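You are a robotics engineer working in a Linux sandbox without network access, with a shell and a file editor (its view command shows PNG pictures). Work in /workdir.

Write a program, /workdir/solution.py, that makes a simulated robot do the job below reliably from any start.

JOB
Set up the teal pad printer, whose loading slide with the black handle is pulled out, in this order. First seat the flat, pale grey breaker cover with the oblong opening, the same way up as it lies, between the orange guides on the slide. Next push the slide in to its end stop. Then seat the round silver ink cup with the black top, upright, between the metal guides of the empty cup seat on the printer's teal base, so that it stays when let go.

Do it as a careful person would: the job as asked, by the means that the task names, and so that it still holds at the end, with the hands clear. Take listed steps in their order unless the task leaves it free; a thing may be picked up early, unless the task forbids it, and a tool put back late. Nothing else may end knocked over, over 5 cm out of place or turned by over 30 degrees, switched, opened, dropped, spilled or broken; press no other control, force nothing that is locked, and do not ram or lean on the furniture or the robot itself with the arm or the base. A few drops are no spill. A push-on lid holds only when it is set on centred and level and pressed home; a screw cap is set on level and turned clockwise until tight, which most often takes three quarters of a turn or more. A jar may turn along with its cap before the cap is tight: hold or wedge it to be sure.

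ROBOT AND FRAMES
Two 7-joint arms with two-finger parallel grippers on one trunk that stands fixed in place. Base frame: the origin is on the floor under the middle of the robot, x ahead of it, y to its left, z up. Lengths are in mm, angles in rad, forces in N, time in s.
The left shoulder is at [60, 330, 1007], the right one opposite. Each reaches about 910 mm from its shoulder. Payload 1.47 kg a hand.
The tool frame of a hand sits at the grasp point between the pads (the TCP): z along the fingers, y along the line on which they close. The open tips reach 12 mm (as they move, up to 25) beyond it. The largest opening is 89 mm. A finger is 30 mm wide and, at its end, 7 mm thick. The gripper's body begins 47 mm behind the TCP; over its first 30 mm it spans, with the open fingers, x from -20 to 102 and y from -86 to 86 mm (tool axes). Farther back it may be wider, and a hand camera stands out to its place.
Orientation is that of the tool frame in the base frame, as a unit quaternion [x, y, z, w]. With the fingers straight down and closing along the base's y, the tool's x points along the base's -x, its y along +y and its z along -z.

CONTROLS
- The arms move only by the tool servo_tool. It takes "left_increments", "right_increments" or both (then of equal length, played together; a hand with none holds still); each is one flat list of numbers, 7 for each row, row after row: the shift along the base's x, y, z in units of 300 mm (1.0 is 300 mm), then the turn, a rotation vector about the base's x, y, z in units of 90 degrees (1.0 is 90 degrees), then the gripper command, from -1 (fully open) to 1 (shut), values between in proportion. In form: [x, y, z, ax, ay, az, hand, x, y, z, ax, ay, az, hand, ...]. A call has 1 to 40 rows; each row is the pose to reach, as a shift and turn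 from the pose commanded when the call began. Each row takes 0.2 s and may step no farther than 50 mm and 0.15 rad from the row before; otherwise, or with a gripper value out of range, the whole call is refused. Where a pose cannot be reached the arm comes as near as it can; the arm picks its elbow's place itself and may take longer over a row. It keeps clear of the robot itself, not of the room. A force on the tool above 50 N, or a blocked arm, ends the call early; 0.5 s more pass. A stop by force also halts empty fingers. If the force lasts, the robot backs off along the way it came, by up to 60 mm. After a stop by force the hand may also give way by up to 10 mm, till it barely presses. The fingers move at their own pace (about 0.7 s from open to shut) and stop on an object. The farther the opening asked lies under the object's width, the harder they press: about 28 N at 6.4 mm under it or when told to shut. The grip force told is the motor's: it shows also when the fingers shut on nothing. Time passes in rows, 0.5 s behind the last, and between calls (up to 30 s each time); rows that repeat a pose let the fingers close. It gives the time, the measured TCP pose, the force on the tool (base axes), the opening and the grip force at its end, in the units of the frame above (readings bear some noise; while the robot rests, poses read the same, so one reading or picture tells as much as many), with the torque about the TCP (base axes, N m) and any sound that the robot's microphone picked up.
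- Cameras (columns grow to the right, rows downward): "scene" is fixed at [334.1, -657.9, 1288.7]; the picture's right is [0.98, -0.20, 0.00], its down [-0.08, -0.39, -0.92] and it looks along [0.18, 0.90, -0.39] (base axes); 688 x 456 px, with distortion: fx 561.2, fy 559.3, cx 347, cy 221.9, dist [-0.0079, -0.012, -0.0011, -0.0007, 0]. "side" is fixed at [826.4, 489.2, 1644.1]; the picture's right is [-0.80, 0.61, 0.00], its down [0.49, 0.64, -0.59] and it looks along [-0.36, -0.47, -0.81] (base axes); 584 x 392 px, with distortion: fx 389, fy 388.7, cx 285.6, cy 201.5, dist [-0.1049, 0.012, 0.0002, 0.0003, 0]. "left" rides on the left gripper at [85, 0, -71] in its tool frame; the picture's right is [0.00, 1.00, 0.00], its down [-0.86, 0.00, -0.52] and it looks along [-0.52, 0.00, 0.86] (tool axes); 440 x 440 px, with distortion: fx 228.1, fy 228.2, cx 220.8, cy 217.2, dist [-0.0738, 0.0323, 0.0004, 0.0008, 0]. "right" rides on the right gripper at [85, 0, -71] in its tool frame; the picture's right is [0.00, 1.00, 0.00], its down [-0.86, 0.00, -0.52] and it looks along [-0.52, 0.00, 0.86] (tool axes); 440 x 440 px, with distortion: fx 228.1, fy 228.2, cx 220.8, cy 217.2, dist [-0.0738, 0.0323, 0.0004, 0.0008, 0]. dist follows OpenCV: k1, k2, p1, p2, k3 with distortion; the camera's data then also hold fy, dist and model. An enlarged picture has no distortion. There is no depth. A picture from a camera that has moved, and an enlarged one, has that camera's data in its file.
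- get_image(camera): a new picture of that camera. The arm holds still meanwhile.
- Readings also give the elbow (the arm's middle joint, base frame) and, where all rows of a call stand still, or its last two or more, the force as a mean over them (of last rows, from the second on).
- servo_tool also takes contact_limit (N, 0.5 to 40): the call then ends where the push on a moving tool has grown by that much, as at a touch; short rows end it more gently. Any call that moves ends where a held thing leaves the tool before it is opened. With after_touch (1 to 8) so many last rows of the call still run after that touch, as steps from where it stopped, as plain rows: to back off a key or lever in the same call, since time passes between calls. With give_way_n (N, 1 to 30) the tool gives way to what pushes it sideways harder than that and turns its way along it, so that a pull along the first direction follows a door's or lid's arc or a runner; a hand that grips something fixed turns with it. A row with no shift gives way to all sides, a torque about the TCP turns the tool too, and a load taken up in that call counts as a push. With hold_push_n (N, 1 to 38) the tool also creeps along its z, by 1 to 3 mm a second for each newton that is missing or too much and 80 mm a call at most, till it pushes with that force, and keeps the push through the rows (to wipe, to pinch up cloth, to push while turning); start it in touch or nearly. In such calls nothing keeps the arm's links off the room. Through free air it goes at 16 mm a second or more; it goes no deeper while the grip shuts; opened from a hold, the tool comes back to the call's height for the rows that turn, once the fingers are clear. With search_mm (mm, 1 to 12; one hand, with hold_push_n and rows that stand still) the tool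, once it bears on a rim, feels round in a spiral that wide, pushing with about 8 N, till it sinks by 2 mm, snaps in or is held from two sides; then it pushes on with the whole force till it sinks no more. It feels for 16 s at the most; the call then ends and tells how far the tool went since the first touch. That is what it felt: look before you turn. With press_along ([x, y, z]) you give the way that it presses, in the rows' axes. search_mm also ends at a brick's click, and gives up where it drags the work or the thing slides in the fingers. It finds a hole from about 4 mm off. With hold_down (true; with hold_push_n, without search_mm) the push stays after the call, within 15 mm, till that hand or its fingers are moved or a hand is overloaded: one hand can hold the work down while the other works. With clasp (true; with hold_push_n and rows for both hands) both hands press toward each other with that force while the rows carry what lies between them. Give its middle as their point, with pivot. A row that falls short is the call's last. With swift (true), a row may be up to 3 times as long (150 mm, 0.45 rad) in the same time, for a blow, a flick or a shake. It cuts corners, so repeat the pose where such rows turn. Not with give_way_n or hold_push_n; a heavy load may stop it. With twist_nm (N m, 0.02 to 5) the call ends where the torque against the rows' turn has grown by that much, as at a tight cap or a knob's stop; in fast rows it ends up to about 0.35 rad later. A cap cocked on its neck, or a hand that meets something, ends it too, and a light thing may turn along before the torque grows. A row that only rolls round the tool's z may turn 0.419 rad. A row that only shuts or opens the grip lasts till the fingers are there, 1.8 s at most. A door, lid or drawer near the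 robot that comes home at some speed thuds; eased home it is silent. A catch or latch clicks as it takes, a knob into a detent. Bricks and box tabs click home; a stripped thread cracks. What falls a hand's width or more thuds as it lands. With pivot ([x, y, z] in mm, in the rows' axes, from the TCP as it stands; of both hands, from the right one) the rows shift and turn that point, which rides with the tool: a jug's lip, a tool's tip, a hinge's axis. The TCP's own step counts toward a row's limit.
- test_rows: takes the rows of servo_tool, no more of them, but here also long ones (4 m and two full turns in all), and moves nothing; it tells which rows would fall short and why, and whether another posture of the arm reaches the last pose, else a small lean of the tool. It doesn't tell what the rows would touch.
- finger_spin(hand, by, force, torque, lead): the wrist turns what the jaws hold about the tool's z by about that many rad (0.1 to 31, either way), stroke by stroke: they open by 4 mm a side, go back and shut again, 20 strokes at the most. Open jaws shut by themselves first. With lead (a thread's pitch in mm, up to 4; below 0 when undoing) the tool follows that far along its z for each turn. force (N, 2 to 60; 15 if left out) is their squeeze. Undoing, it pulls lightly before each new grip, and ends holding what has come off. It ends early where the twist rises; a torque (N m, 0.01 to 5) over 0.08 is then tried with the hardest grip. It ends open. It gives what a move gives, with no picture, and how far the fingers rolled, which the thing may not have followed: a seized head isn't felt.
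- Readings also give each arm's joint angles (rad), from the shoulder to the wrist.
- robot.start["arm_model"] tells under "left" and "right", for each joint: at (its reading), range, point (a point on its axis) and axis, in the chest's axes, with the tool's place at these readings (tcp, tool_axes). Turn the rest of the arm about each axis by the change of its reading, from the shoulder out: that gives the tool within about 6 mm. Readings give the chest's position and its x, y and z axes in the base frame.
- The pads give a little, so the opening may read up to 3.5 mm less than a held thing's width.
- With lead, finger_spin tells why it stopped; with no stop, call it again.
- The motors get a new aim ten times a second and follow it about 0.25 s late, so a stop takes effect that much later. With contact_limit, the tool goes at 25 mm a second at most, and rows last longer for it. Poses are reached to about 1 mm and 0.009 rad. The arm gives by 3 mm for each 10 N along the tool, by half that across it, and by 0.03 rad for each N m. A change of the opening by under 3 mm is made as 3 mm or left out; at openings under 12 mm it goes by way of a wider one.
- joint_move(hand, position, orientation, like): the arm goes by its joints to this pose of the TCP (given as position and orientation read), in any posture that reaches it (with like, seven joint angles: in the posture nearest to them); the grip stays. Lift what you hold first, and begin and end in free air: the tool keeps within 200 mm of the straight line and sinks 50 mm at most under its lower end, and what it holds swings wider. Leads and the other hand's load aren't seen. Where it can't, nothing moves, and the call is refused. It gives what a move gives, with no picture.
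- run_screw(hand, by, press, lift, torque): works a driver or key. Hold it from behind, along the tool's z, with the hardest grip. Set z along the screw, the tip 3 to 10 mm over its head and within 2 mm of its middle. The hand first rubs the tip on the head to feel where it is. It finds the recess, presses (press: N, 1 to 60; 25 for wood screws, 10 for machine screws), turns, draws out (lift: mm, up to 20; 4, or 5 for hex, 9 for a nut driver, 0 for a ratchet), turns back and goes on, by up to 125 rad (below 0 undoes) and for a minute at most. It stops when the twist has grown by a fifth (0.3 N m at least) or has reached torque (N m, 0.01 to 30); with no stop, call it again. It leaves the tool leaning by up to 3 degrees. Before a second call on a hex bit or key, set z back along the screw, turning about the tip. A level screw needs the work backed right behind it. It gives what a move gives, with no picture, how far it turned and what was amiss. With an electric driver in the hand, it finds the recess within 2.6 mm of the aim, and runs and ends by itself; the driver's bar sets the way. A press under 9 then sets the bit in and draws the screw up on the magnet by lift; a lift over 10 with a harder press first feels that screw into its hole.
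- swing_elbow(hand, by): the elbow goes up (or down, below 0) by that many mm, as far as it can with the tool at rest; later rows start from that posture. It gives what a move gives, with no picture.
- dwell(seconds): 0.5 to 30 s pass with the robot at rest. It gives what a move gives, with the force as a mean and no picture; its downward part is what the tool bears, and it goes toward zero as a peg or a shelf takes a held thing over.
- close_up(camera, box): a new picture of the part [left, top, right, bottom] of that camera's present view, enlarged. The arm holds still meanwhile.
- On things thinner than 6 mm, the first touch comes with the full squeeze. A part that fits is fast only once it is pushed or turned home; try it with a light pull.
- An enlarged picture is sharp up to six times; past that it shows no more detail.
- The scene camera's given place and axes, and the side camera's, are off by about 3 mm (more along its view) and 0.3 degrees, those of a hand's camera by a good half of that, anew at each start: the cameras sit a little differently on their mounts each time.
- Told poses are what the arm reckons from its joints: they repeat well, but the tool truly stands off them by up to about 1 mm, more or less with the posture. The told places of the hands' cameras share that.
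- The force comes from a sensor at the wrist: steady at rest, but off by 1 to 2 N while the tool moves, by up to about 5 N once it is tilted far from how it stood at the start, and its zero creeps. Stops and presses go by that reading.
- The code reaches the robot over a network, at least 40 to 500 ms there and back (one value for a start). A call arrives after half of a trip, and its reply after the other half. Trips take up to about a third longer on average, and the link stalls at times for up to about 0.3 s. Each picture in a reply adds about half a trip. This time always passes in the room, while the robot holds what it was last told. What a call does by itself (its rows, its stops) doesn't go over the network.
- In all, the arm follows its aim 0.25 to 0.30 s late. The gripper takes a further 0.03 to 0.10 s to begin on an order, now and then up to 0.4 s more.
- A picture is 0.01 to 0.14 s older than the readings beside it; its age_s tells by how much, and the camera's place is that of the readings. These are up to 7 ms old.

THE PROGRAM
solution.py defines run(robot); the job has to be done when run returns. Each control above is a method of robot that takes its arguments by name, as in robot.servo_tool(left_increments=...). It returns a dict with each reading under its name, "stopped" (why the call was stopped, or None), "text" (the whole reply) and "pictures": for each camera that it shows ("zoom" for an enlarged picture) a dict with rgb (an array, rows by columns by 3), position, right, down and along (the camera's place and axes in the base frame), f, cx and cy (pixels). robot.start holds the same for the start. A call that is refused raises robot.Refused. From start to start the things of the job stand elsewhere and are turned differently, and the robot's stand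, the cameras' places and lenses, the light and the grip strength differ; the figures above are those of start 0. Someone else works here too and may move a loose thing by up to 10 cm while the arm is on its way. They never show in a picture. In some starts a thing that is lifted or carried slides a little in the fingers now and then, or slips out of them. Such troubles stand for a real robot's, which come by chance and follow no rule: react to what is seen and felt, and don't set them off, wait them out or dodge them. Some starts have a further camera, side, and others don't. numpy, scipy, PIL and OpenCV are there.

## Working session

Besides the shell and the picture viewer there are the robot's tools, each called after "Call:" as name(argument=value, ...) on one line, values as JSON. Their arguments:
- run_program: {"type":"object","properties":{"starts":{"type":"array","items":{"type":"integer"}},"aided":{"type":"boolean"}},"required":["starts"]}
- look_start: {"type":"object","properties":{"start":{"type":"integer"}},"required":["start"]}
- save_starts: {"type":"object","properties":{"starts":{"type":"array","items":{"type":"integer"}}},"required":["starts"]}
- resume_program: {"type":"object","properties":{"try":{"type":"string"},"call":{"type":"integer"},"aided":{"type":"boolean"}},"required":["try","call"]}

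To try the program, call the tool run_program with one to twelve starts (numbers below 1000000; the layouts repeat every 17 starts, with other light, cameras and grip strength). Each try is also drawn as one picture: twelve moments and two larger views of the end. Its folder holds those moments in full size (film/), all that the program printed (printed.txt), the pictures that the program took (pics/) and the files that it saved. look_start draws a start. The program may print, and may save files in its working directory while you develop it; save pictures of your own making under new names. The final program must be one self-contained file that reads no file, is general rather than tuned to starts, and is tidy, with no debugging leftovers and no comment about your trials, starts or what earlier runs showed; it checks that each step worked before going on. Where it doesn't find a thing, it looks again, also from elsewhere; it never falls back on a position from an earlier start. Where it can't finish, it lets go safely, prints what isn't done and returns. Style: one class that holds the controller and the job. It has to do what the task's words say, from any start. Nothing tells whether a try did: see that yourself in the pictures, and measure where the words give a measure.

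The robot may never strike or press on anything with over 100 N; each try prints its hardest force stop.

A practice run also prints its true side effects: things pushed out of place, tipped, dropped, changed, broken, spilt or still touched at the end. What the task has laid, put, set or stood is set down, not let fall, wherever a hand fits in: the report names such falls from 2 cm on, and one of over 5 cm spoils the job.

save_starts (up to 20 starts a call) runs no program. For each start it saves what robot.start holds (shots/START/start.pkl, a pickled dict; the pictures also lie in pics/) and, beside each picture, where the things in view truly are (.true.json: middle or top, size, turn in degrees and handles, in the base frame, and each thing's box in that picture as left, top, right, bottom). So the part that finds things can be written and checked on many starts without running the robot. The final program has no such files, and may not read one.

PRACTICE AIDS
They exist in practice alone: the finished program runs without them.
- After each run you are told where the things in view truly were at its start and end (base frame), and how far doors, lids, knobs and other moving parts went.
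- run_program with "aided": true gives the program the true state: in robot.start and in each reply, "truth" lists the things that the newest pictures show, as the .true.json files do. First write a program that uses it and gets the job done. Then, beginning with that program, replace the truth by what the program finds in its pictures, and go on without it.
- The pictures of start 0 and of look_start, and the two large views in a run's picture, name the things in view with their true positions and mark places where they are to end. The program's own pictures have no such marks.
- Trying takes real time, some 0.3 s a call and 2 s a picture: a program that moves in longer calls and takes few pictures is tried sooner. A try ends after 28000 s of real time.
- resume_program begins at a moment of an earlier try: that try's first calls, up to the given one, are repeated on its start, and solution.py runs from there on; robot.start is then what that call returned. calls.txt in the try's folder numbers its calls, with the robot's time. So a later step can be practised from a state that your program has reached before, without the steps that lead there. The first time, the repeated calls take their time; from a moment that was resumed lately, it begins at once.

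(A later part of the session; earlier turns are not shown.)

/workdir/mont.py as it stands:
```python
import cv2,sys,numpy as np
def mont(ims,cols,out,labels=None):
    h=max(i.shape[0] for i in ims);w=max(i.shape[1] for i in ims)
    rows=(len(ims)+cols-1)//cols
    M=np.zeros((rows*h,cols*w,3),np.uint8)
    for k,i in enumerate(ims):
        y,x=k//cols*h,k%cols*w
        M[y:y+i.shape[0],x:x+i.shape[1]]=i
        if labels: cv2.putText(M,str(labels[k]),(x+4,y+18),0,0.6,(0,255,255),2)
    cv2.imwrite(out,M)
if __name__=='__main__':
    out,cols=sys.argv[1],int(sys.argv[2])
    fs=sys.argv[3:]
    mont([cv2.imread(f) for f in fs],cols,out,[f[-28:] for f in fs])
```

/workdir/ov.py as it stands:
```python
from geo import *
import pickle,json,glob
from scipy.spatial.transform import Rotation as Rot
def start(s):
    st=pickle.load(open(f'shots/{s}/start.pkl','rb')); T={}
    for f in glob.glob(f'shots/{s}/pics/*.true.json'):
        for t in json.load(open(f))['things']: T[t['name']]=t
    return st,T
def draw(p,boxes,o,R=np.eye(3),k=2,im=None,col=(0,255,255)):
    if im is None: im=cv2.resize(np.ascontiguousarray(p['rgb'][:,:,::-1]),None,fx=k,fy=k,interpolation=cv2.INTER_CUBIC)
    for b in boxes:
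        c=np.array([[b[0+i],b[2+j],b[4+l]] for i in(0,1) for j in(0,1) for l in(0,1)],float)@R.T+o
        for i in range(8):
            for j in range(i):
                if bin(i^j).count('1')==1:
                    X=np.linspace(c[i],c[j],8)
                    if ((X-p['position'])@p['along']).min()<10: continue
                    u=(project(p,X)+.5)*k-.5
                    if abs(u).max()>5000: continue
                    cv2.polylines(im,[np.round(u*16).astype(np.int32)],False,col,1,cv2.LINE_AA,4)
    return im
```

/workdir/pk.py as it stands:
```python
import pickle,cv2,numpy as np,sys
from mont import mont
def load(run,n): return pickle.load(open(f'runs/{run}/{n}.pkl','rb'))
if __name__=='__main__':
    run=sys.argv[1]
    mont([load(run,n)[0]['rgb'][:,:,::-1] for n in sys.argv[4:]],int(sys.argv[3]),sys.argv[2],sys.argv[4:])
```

View /workdir/start0/pics/000_scene.png

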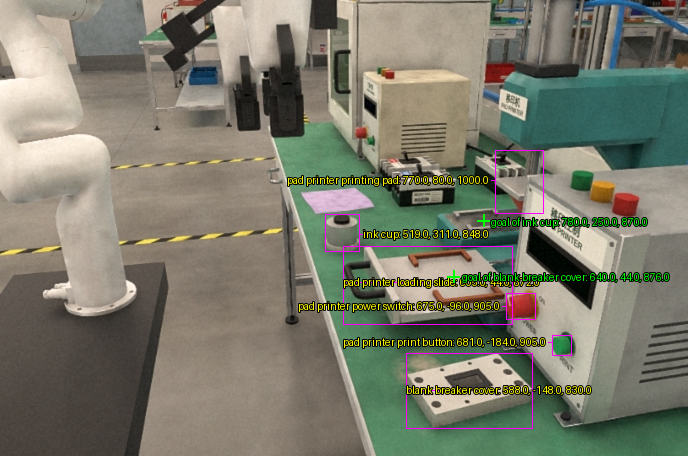

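```bash
cd /workdir; python3 pk.py 005_start0 v/a.png 4 under_a pre_a held_a staged_a hover0_a hover1_a down_a seated_a hover0_z hover1_z down_z seated_z; python3 pk.py 004_start0 v/b.png 4 pushed_a cuppre_a cupheld_a cuphover0_a cuphover1_a cupseated_a cuppre_z cupheld_z cuphover0_z cuphover1_z cupseated_z pushed_z
```

```text
(no output)
```

View /workdir/v/a.png

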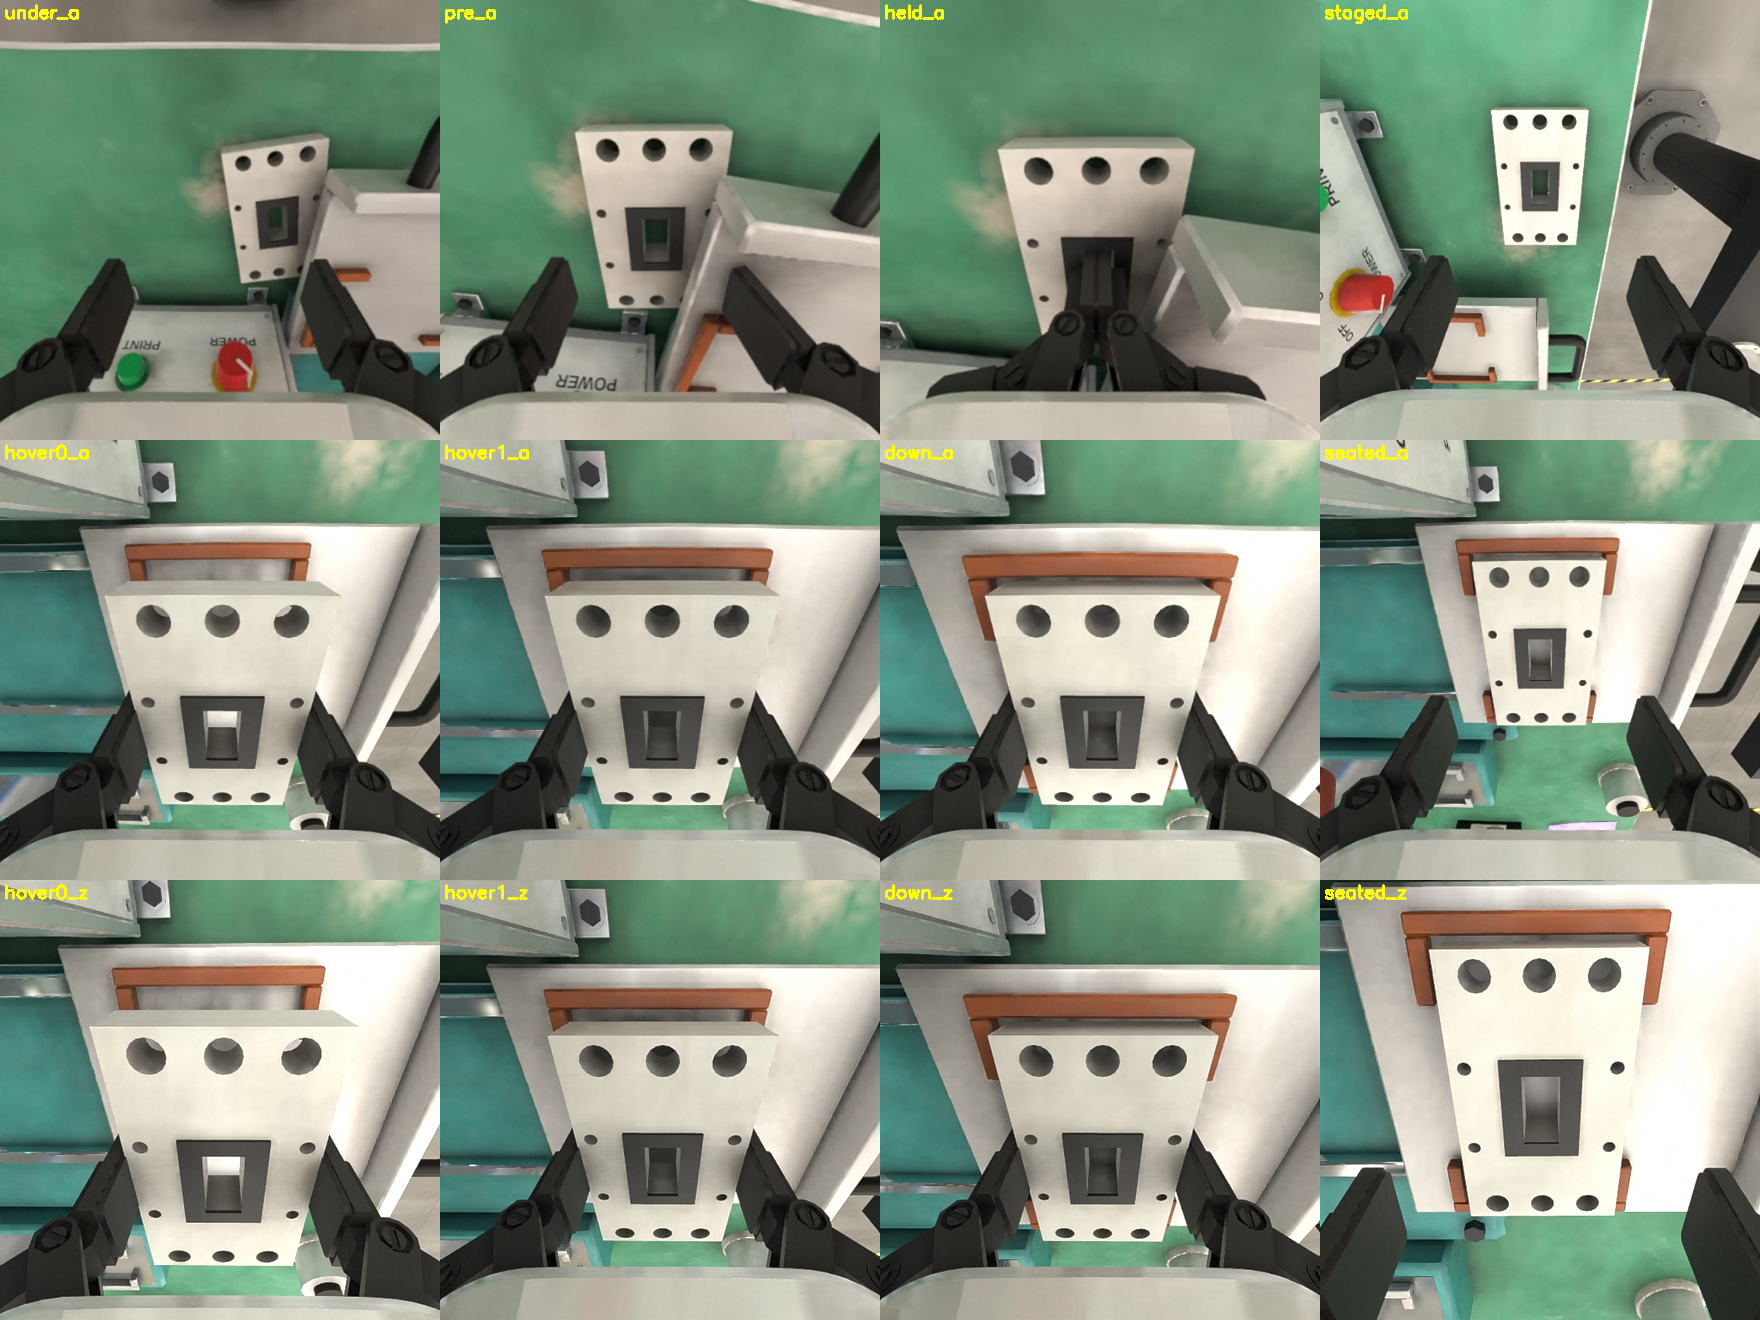

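View /workdir/v/b.png

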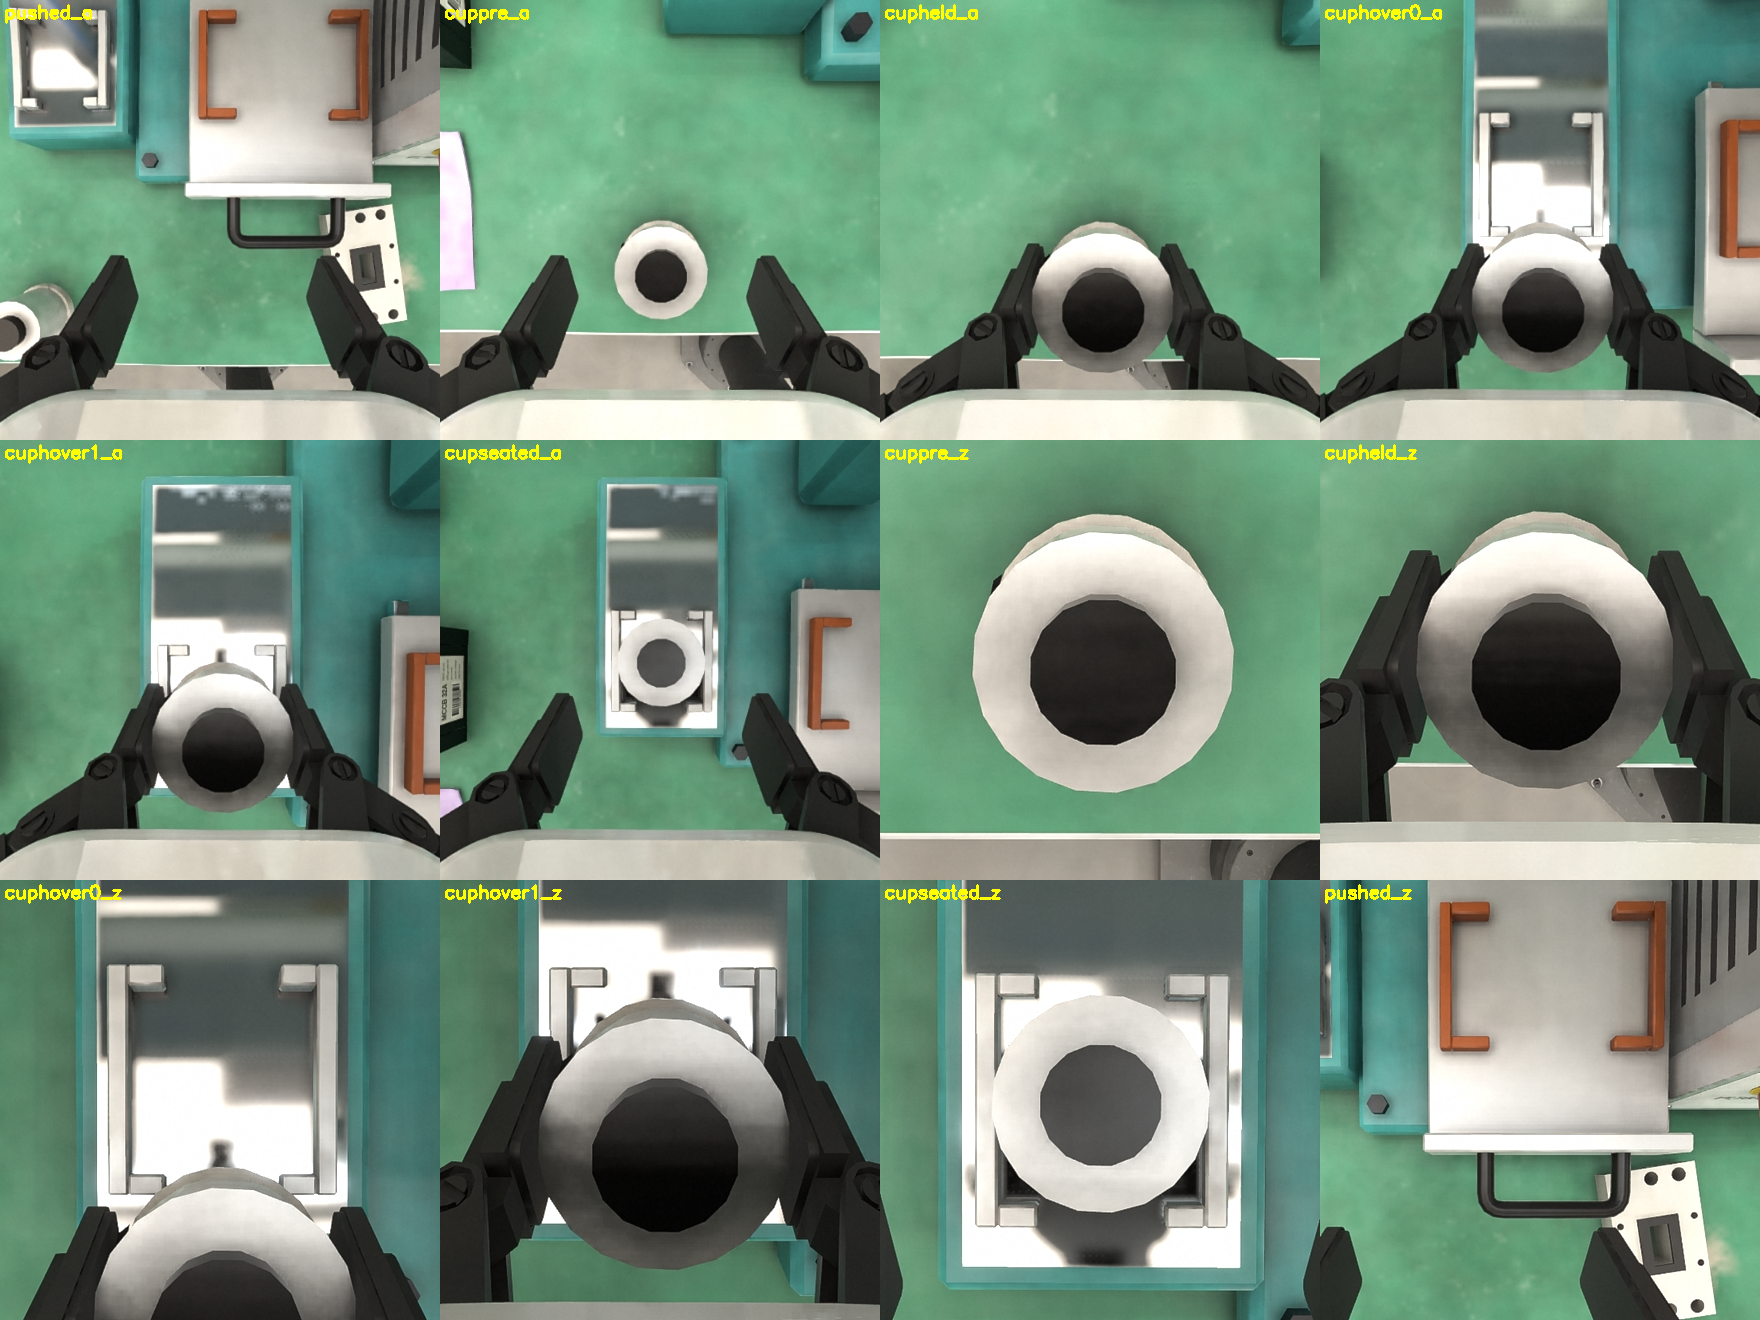

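```bash
cd /workdir; cat > t.py <<'E'
from ov import *
for s in range(17):
    st,T=start(s)
    f=np.array(T['pad printer fixture']['top']); c=T['blank breaker cover']; k=T['ink cup']
    print(s,f,'cover',np.array(c['centre'][:2]),np.array(c['centre'][:2])-f[:2],'long dir',(c['yaw']+90+90)%180-90,'cup',np.array(k['centre'][:2]),np.array(k['centre'][:2])-f[:2],k['yaw'],list(st['pictures']),np.round(st['left_position']),np.round(st['right_position']))
st,T=start(0)
print(st.keys()); print(st['arm_model']); print({k:(v if k!='rgb' else v.shape) for k,v in st['pictures']['left'].items()})
E
python3 t.py; cat runs/004_start0/solution.py | sed -n '/^def look/,$p'; cat runs/004_start0/printed.txt | cut -c1-260 | tail -40
```

```text
0 [640.  44. 876.] cover [ 588. -148.] [ -52. -192.] long dir 8.0 cup [519. 311.] [-121.  267.] 168.0 ['scene', 'right', 'left', 'side'] [ 352.  172. 1112.] [ 381.  -89. 1167.]
1 [690.  94. 876.] cover [ 636. -225.] [ -54. -319.] long dir 73.0 cup [574. 378.] [-116.  284.] 154.0 ['scene', 'right', 'left', 'side'] [ 343.  188. 1112.] [ 385.  -65. 1150.]
2 [640.  -6. 876.] cover [ 574. -308.] [ -66. -302.] long dir -76.0 cup [483. -82.] [-157.  -76.] -92.0 ['scene', 'right', 'left', 'side'] [ 363.  149. 1139.] [ 342. -189. 1142.]
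3 [640.  44. 876.] cover [543. -93.] [ -97. -137.] long dir 32.0 cup [493. 371.] [-147.  327.] 4.0 ['scene', 'right', 'left', 'side'] [ 320.  227. 1185.] [ 388.  -52. 1110.]
4 [690.  94. 876.] cover [ 618. -102.] [ -72. -196.] long dir 49.0 cup [539. 353.] [-151.  259.] -5.0 ['scene', 'right', 'left', 'side'] [ 379.  313. 1138.] [ 390.  -36. 1193.]
5 [640.  44. 876.] cover [ 541. -315.] [ -99. -359.] long dir -87.0 cup [508. 177.] [-132.  133.] -29.0 ['scene', 'right', 'left', 'side'] [ 349.  177. 1170.] [ 380.  -96. 1184.]
6 [640.  45. 876.] cover [ 549. -189.] [ -91. -234.] long dir -19.0 cup [552. 392.] [-88. 347.] 103.0 ['scene', 'right', 'left', 'side'] [ 312.  236. 1185.] [ 384.  -77. 1111.]
7 [640.  -6. 876.] cover [ 547. -177.] [ -93. -171.] long dir 36.0 cup [486. 224.] [-154.  230.] -66.0 ['scene', 'right', 'left', 'side'] [ 336.  200. 1179.] [ 378. -106. 1147.]
8 [640.  -6. 876.] cover [ 562. -128.] [ -78. -122.] long dir 86.0 cup [575. 229.] [-65. 235.] -112.0 ['scene', 'right', 'left', 'side'] [ 413.  209. 1139.] [ 363. -147. 1167.]
9 [640.  44. 876.] cover [ 587. -229.] [ -53. -273.] long dir 63.0 cup [490. 369.] [-150.  325.] -145.0 ['scene', 'right', 'left', 'side'] [ 352.  171. 1142.] [ 377. -105. 1166.]
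10 [640.  94. 876.] cover [ 541. -213.] [ -99. -307.] long dir 35.0 cup [555. 360.] [-85. 266.] -49.0 ['scene', 'right', 'left', 'side'] [ 388.  251. 1105.] [ 386.  -66. 1147.]
11 [640.  -6. 876.] cover [ 580. -159.] [ -60. -153.] long dir -27.0 cup [485. 272.] [-155.  278.] -20.0 ['scene', 'right', 'left', 'side'] [ 418.  198. 1120.] [ 370. -128. 1096.]
12 [640.  44. 876.] cover [ 582. -264.] [ -58. -308.] long dir 24.0 cup [491. 161.] [-149.  117.] 149.0 ['scene', 'right', 'left', 'side'] [ 364.  145. 1092.] [ 372. -120. 1145.]
13 [640.  94. 876.] cover [ 573. -279.] [ -67. -373.] long dir -31.0 cup [507. 446.] [-133.  352.] 8.0 ['scene', 'right', 'left', 'side'] [ 369.  279. 1103.] [ 385.  -70. 1109.]
14 [640.  94. 876.] cover [ 583. -266.] [ -57. -360.] long dir -13.0 cup [607. 380.] [-33. 286.] 151.0 ['scene', 'right', 'left', 'side'] [ 390.  250. 1134.] [ 385.  -71. 1160.]
15 [640.  94. 876.] cover [ 554. -274.] [ -86. -368.] long dir -32.0 cup [492. 466.] [-148.  372.] 159.0 ['scene', 'right', 'left', 'side'] [ 391.  248. 1087.] [ 484.  -81. 1110.]
16 [640.  -6. 876.] cover [ 564. -265.] [ -76. -259.] long dir 59.0 cup [499. 205.] [-141.  211.] -163.0 ['scene', 'right', 'left', 'side'] [ 412.  210. 1169.] [ 350. -175. 1166.]
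dict_keys(['stopped', 'text', 'clock', 'left_position', 'left_orientation', 'left_ft_force', 'left_torque', 'left_grip_width', 'left_grasp_force', 'left_joint angles', 'left_elbow', 'right_position', 'right_orientation', 'right_ft_force', 'right_torque', 'right_grip_width', 'right_grasp_force', 'right_joint angles', 'right_elbow', 'chest position', 'chest axes', 'pictures', 'arm_model'])
{'left': {'at': [1.0451, -0.52866, -0.38868, 2.07083, -0.19268, 1.5687, -2.43473], 'range': [[-3.05433, 3.05433], [-2.02458, 2.05949], [-3.05433, 3.05433], [-0.05236, 3.15905], [-3.05433, 3.05433], [-1.65806, 3.10669], [-3.05433, 3.05433]], 'point': [[60.0, 330.0, 0.0], [60.0, 330.0, 0.0], [-14.2, 457.8, 253.0], [24.1, 431.5, 277.5], [294.6, 220.4, 352.1], [294.6, 220.4, 352.1], [352.3, 171.2, 254.9]], 'axis': [[0.0, 0.0, -1.0], [0.865, 0.5018, 0.0], [0.2531, -0.4363, -0.8635], [0.6363, 0.7474, -0.1912], [-0.7609, 0.6489, 0.0044], [0.6489, 0.7609, 0.0003], [0.0016, -0.0017, 1.0]], 'slides': [False, False, False, False, False, False, False], 'tcp': [352.0, 171.5, 105.1], 'tool_axes': [[-1.0, -0.0007, 0.0016], [-0.0007, 1.0, 0.0017], [-0.0016, 0.0017, -1.0]]}, 'right': {'at': [0.71873, -0.20385, -0.06248, 1.67936, -0.01292, 1.66539, -2.48587], 'range': [[-3.05433, 3.05433], [-2.02458, 2.05949], [-3.05433, 3.05433], [-0.05236, 3.15905], [-3.05433, 3.05433], [-1.65806, 3.10669], [-3.05433, 3.05433]], 'point': [[60.0, -330.0, 0.0], [60.0, -330.0, 0.0], [15.3, -369.1, 286.9], [56.1, -337.8, 297.5], [321.0, -135.0, 407.1], [321.0, -135.0, 407.1], [381.3, -88.6, 310.2]], 'axis': [[0.0, 0.0, 1.0], [-0.6585, 0.7526, 0.0], [-0.1524, -0.1333, 0.9793], [-0.6111, 0.7914, 0.0127], [0.7887, 0.6075, 0.0948], [-0.6102, 0.7922, -0.0002], [0.0004, 0.0, -1.0]], 'slides': [False, False, False, False, False, False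, False], 'tcp': [381.3, -88.6, 160.4], 'tool_axes': [[-1.0, -0.0006, -0.0004], [-0.0006, 1.0, 0.0], [0.0004, 0.0, -1.0]]}}
{'position': array([ 267.6,  171.2, 1183.4]), 'right': array([-0.001 ,  1.    ,  0.0034]), 'down': array([ 8.564e-01, -8.000e-04,  5.162e-01]), 'along': array([ 0.5162,  0.0035, -0.8564]), 'f': 228.1, 'cx': 220.8, 'cy': 217.2, 'fy': 228.2, 'dist': array([-0.0738,  0.0323,  0.0004,  0.0008,  0.    ]), 'model': 'radial', 'age_s': 0.014, 'rgb': (440, 440, 3)}
def look(c,h,name,X,half):
    p=c.snap(h,name+'_a')
    u=proj(p,X); d=(np.array(X)-p['position'])@p['along']; r=half/d*p['f']
    c.zoom(h,[max(0,u[0]-r),max(0,u[1]-r),min(p['rgb'].shape[1],u[0]+r),min(p['rgb'].shape[0],u[1]+r)],name+'_z')
def grip(c,h,w):
    c.grip[h]=1-2*w/89
    r=c.r.servo_tool(**{h+'_increments':([0.]*6+[c.grip[h]])*3}); c.st.update(r)
    print('grip',w,r[h+'_grip_width'],r[h+'_grasp_force'],r[h+'_ft_force'],r['clock'])
def extra(r):
    print('   ',[l for l in r['text'].split('\n') if not l.startswith(('left_','right_','chest'))], [k for k in r if not k.startswith(('left','right','chest'))])
def run(robot):
    c=C(robot)
    h='right'
    c.move(h,[520,-300,880],ori(0))
    for w in (89,75,60,0):
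        grip(c,h,w)
        c.move(h,[520,-300,855],ori(0))
        r=c.move(h,[520,-300,825],ori(0),step=3,contact_limit=3); extra(r)
        print('touch',w,r['right_position'])
        r=robot.dwell(seconds=0.5); c.st.update(r); print(r['right_position'],r['right_ft_force'])
        c.move(h,[520,-300,860],ori(0))
    grip(c,h,89)
    c.move(h,[588,-148,900],ori(8))
    c.move(h,[588,-148,880],ori(8))
    look(c,h,'pre',[588,-148,840],80)
    c.move(h,[588,-148,841],ori(8),step=5,contact_limit=5)
    look(c,h,'around',[588,-148,840],80)
    grip(c,h,0)
    c.move(h,[588,-148,856],ori(8),step=10)
    r=robot.dwell(seconds=0.5); c.st.update(r); print(r['right_ft_force'],r['right_torque'])
    look(c,h,'held',[588,-148,855],80)
    c.move(h,[530,-160,856],ori(8))
    c.move(h,[530,-160,856],ori(-90))
    r=c.move(h,[530,-160,835],ori(-90),step=3,contact_limit=4); extra(r)
    grip(c,h,89)
    c.move(h,[530,-160,960],ori(-90))
    c.move(h,[380,-380,1100],ori(-90))
    h='left'
    c.move(h,[500,50,1000],ori(90))
    c.move(h,[530,-160,960],ori(90))
    look(c,h,'staged',[530,-160,840],80)
    print([t for t in c.r.get_image(camera='left')['truth'] if 'cover' in t['name']])
    c.move(h,[530,-160,870],ori(90))
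    c.move(h,[530,-160,841],ori(90),step=5,contact_limit=5)
    grip(c,h,0)
    c.move(h,[530,-160,940],ori(90),step=20)
    c.move(h,[600,-40,940],ori(90),step=20)
    c.move(h,[640,44,940],ori(90),step=20)
    look(c,h,'hover0',[640,30,900],110)
    c.move(h,[640,44,915],ori(90),step=20)
    look(c,h,'hover1',[640,30,900],110)
    r=c.move(h,[640,44,890],ori(90),step=3,contact_limit=4); extra(r)
    look(c,h,'down',[640,30,900],110)
    grip(c,h,89)
    c.move(h,[640,44,960],ori(90))
    look(c,h,'seated',[640,44,890],95)
    grip(c,h,0)
    c.move(h,[450,44,960],ori(90))
    c.move(h,[450,44,903],ori(90))
    r=c.move(h,[480,44,903],ori(90),step=3,contact_limit=3); extra(r)
    for x in range(480,610,15):
        r=c.move(h,[x,44,903],ori(90),step=3,contact_limit=38); extra(r)
    for k in range(3):
        r=c.move(h,[c.pose(h)[0][0]+5,44,903],ori(90),step=1,contact_limit=10); extra(r)
        if r['left_ft_force'][0]<-30: break
    c.move(h,[570,44,903],ori(90))
    c.move(h,[570,44,980],ori(90))
    grip(c,h,89)
    c.move(h,[520,200,980],ori(179))
    c.move(h,[600,100,980],ori(180,30))
    look(c,h,'pushed',[700,44,890],150)
    c.move(h,[480,311,930],ori(180,30))
    c.move(h,[519,311,910],ori(180,30))
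    look(c,h,'cuppre',[519,311,866],50)
    c.move(h,[519,311,858],ori(180,30),step=5,contact_limit=5)
    grip(c,h,0)
    c.move(h,[519,311,873],ori(180,30),step=10)
    r=robot.dwell(seconds=0.5); c.st.update(r); print(r['left_ft_force'],r['left_torque'])
    look(c,h,'cupheld',[519,311,880],50)
    c.move(h,[640,250,873],ori(180,30),step=20)
    c.move(h,[640,250,935],ori(180,30),step=20)
    c.move(h,[715,250,935],ori(180,30),step=20)
    look(c,h,'cuphover0',[770,250,880],80)
    c.move(h,[780,250,928],ori(180,30),step=20)
    look(c,h,'cuphover1',[780,250,900],70)
    r=c.move(h,[780,250,900],ori(180,30),step=3,contact_limit=4); extra(r)
    grip(c,h,85)
    c.move(h,[750,250,970],ori(180,30),step=20)
    look(c,h,'cupseated',[780,250,890],70)
    c.move(h,[550,300,1050],ori(180,30))
left to [510  44 903] err [-0.4 -0.1 -0.2] 0.0047 None [-1.6, 0.6, 0.3] [0.833, 0.284, -0.291, 1.883, 0.094, 0.991, -1.068] []
    ['clock: 98.5', "left joints allow a turn about the tool's z of: [2.094, -4.712]"] ['stopped', 'text', 'clock', 'truth', 'pictures']
left to [525  44 903] err [-0.1  0.3 -0.1] 0.0084 None [-1.4, -0.6, -0.2] [0.81, 0.319, -0.29, 1.838, 0.113, 0.993, -1.096] []
    ['clock: 100.6', "left joints allow a turn about the tool's z of: [2.094, -4.712]"] ['stopped', 'text', 'clock', 'truth', 'pictures']
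left to [540  44 903] err [-0.2  0.1  0.1] 0.0045 None [-0.8, -0.3, -0.2] [0.789, 0.37, -0.288, 1.765, 0.119, 1.03, -1.112] []
    ['clock: 102.7', "left joints allow a turn about the tool's z of: [2.094, -4.712]"] ['stopped', 'text', 'clock', 'truth', 'pictures']
left to [555  44 903] err [ 0.  -0.1 -0.1] 0.0053 None [-0.8, -0.2, -0.1] [0.77, 0.408, -0.286, 1.71, 0.127, 1.038, -1.129] []
    ['clock: 104.8', "left joints allow a turn about the tool's z of: [2.094, -4.712]"] ['stopped', 'text', 'clock', 'truth', 'pictures']
left to [570  44 903] err [-0.1 -0.1 -0.2] 0.0053 None [-1.8, 0.3, 0.2] [0.745, 0.452, -0.283, 1.644, 0.136, 1.063, -1.145] []
    ['clock: 107.0', "left joints allow a turn about the tool's z of: [2.094, -4.712]"] ['stopped', 'text', 'clock', 'truth', 'pictures']
left to [585  44 903] err [1.1 0.1 0. ] 0.0035 None [0.0, 0.2, 0.0] [0.717, 0.504, -0.276, 1.566, 0.15, 1.094, -1.168] []
    ['clock: 109.1', "left joints allow a turn about the tool's z of: [2.094, -4.712]"] ['stopped', 'text', 'clock', 'truth', 'pictures']
left to [600  44 903] err [-7.   0.2  0.7] 0.0172 None [-17.8, 5.7, 6.0] [0.698, 0.539, -0.271, 1.504, 0.157, 1.136, -1.175] []
    ['clock: 111.0', "left joints allow a turn about the tool's z of: [2.094, -4.538]", 'heard: click'] ['stopped', 'text', 'clock', 'heard', 'truth', 'pictures']
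left to [598.  44. 903.] err [-5.2  0.2  0.6] 0.0069 stopped in row 6 (left hand): the force on the tool changed by as much as was asked; the commanded pose now lies on the row's line, as far along as the tool got [-3.1, 1.1, 1.0] [0.705, 0.527, -0.271, 1.525,
    ['clock: 112.9', "left joints allow a turn about the tool's z of: [2.094, -4.538]", "stopped in row 6 (left hand): the force on the tool changed by as much as was asked; the commanded pose now lies on the row's line, as far along as the tool got"] ['stoppe
left to [597.8  44.  903. ] err [-5.2  0.2  0.5] 0.0091 stopped in row 6 (left hand): the force on the tool changed by as much as was asked; the commanded pose now lies on the row's line, as far along as the tool got [-0.8, 0.5, 0.2] [0.707, 0.515, -0.269, 1.5
    ['clock: 114.8', "left joints allow a turn about the tool's z of: [2.094, -4.538]", "stopped in row 6 (left hand): the force on the tool changed by as much as was asked; the commanded pose now lies on the row's line, as far along as the tool got"] ['stoppe
left to [597.6  44.  903. ] err [-4.9  0.1  1.1] 0.0028 stopped in row 6 (left hand): the force on the tool changed by as much as was asked; the commanded pose now lies on the row's line, as far along as the tool got [-0.9, 0.5, 0.4] [0.703, 0.52, -0.267, 1.53
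    ['clock: 116.6', "left joints allow a turn about the tool's z of: [2.094, -4.538]", "stopped in row 6 (left hand): the force on the tool changed by as much as was asked; the commanded pose now lies on the row's line, as far along as the tool got"] ['stoppe
left to [570  44 903] err [-0.3 -0.6  0.3] 0.0028 None [0.1, 0.1, 0.0] [0.731, 0.45, -0.264, 1.646, 0.129, 1.061, -1.141] []
left to [570  44 980] err [ 0.4 -0.4  0.7] 0.0045 None [0.1, 0.1, 0.1] [0.717, 0.394, -0.258, 1.497, 0.103, 1.257, -1.124] []
grip 89 88.7 0.0 [0.1, 0.1, 0.1] 120.9
left to [520 200 980] err [ 0.7  0.2 -0.3] 0.01 None [0.1, 0.0, -0.2] [0.712, 0.019, -0.442, 1.986, 0.01, 1.131, 0.244] []
left to [600 100 980] err [-0.8 -0.5 -0.3] 0.0089 None [0.1, 0.1, -0.2] [0.806, 0.11, -0.365, 2.059, -0.361, 0.539, 0.721] []
left to [480 311 930] err [0.  0.3 0.6] 0.0047 None [0.2, 0.0, -0.2] [0.597, -0.454, -0.63, 2.716, -0.754, 0.346, 0.604] []
left to [519 311 910] err [ 0.3 -0.4 -0.4] 0.003 None [0.2, 0.3, -0.1] [0.691, -0.234, -0.728, 2.621, -0.648, 0.206, 0.539] []
left to [519 311 858] err [-0.1  0.9  0.7] 0.0063 None [0.2, 0.3, -0.2] [0.735, -0.037, -0.794, 2.667, -0.529, -0.024, 0.468] []
grip 0 59.5 27.7 [-0.6, 0.3, 0.5] 135.3
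left to [519 311 873] err [-0.4 -0.1 -0.3] 0.004 None [0.2, 0.2, -2.4] [0.684, -0.094, -0.747, 2.649, -0.637, 0.049, 0.55] []
[0.3, 0.2, -2.3] [-0.02, 0.01, -0.01]
left to [640 250 873] err [ 0.5 -0.6  0. ] 0.0041 None [0.0, 0.1, -1.9] [0.681, 0.314, -0.511, 2.211, 0.265, 0.148, -0.023] []
left to [640 250 935] err [0.  0.6 0.5] 0.0026 None [0.0, 0.2, -2.2] [0.808, 0.183, -0.667, 2.176, 0.08, 0.307, 0.11] []
left to [715 250 935] err [-0.5 -0.2 -1. ] 0.0022 None [0.2, 0.5, -2.2] [0.613, 0.419, -0.517, 1.866, 0.284, 0.398, -0.047] []
left to [780 250 928] err [-0.3 -0.2  0.4] 0.003 None [0.0, 0.2, -2.3] [0.478, 0.63, -0.442, 1.546, 0.344, 0.508, -0.079] []
left to [780 250 900] err [0.8 0.4 8.5] 0.003 stopped in row 10 (left hand): the force on the tool changed by as much as was asked; the commanded pose now lies on the row's line, as far along as the tool got [0.0, 0.1, -1.7] [0.463, 0.658, -0.421, 1.559, 0.358
    ['clock: 149.4', "left joints allow a turn about the tool's z of: [3.665, -3.491]", "stopped in row 10 (left hand): the force on the tool changed by as much as was asked; the commanded pose now lies on the row's line, as far along as the tool got"] ['stopp
grip 85 85.3 0.0 [0.2, 0.2, -0.3] 150.9
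left to [750 250 970] err [-0.7  0.   0.3] 0.0057 None [0.1, 0.2, -0.1] [0.546, 0.482, -0.492, 1.653, 0.271, 0.552, -0.031] []
left to [ 550  300 1050] err [ 0.3  0.  -0.5] 0.002 None [0.1, 0.0, 0.0] [0.642, -0.363, -0.525, 2.313, -0.384, 0.649, 0.349] []
```

```bash
cd /workdir; python3 - <<'E'
from pk import load
from mont import mont
ims=[load('002_start0','cup_z')[0],load('003_start0','cup180_z')[0],load('002_start0','seat_z')[0],load('003_start0','seat180_z')[0],load('003_start0','seat180b_z')[0],load('003_start0','fix1_z')[0],load('003_start0','handle180_z')[0],load('003_start0','cover1_z')[0]]
mont([p['rgb'][:,:,::-1] for p in ims],4,'v/a.png')
E
```

```text
(no output)
```

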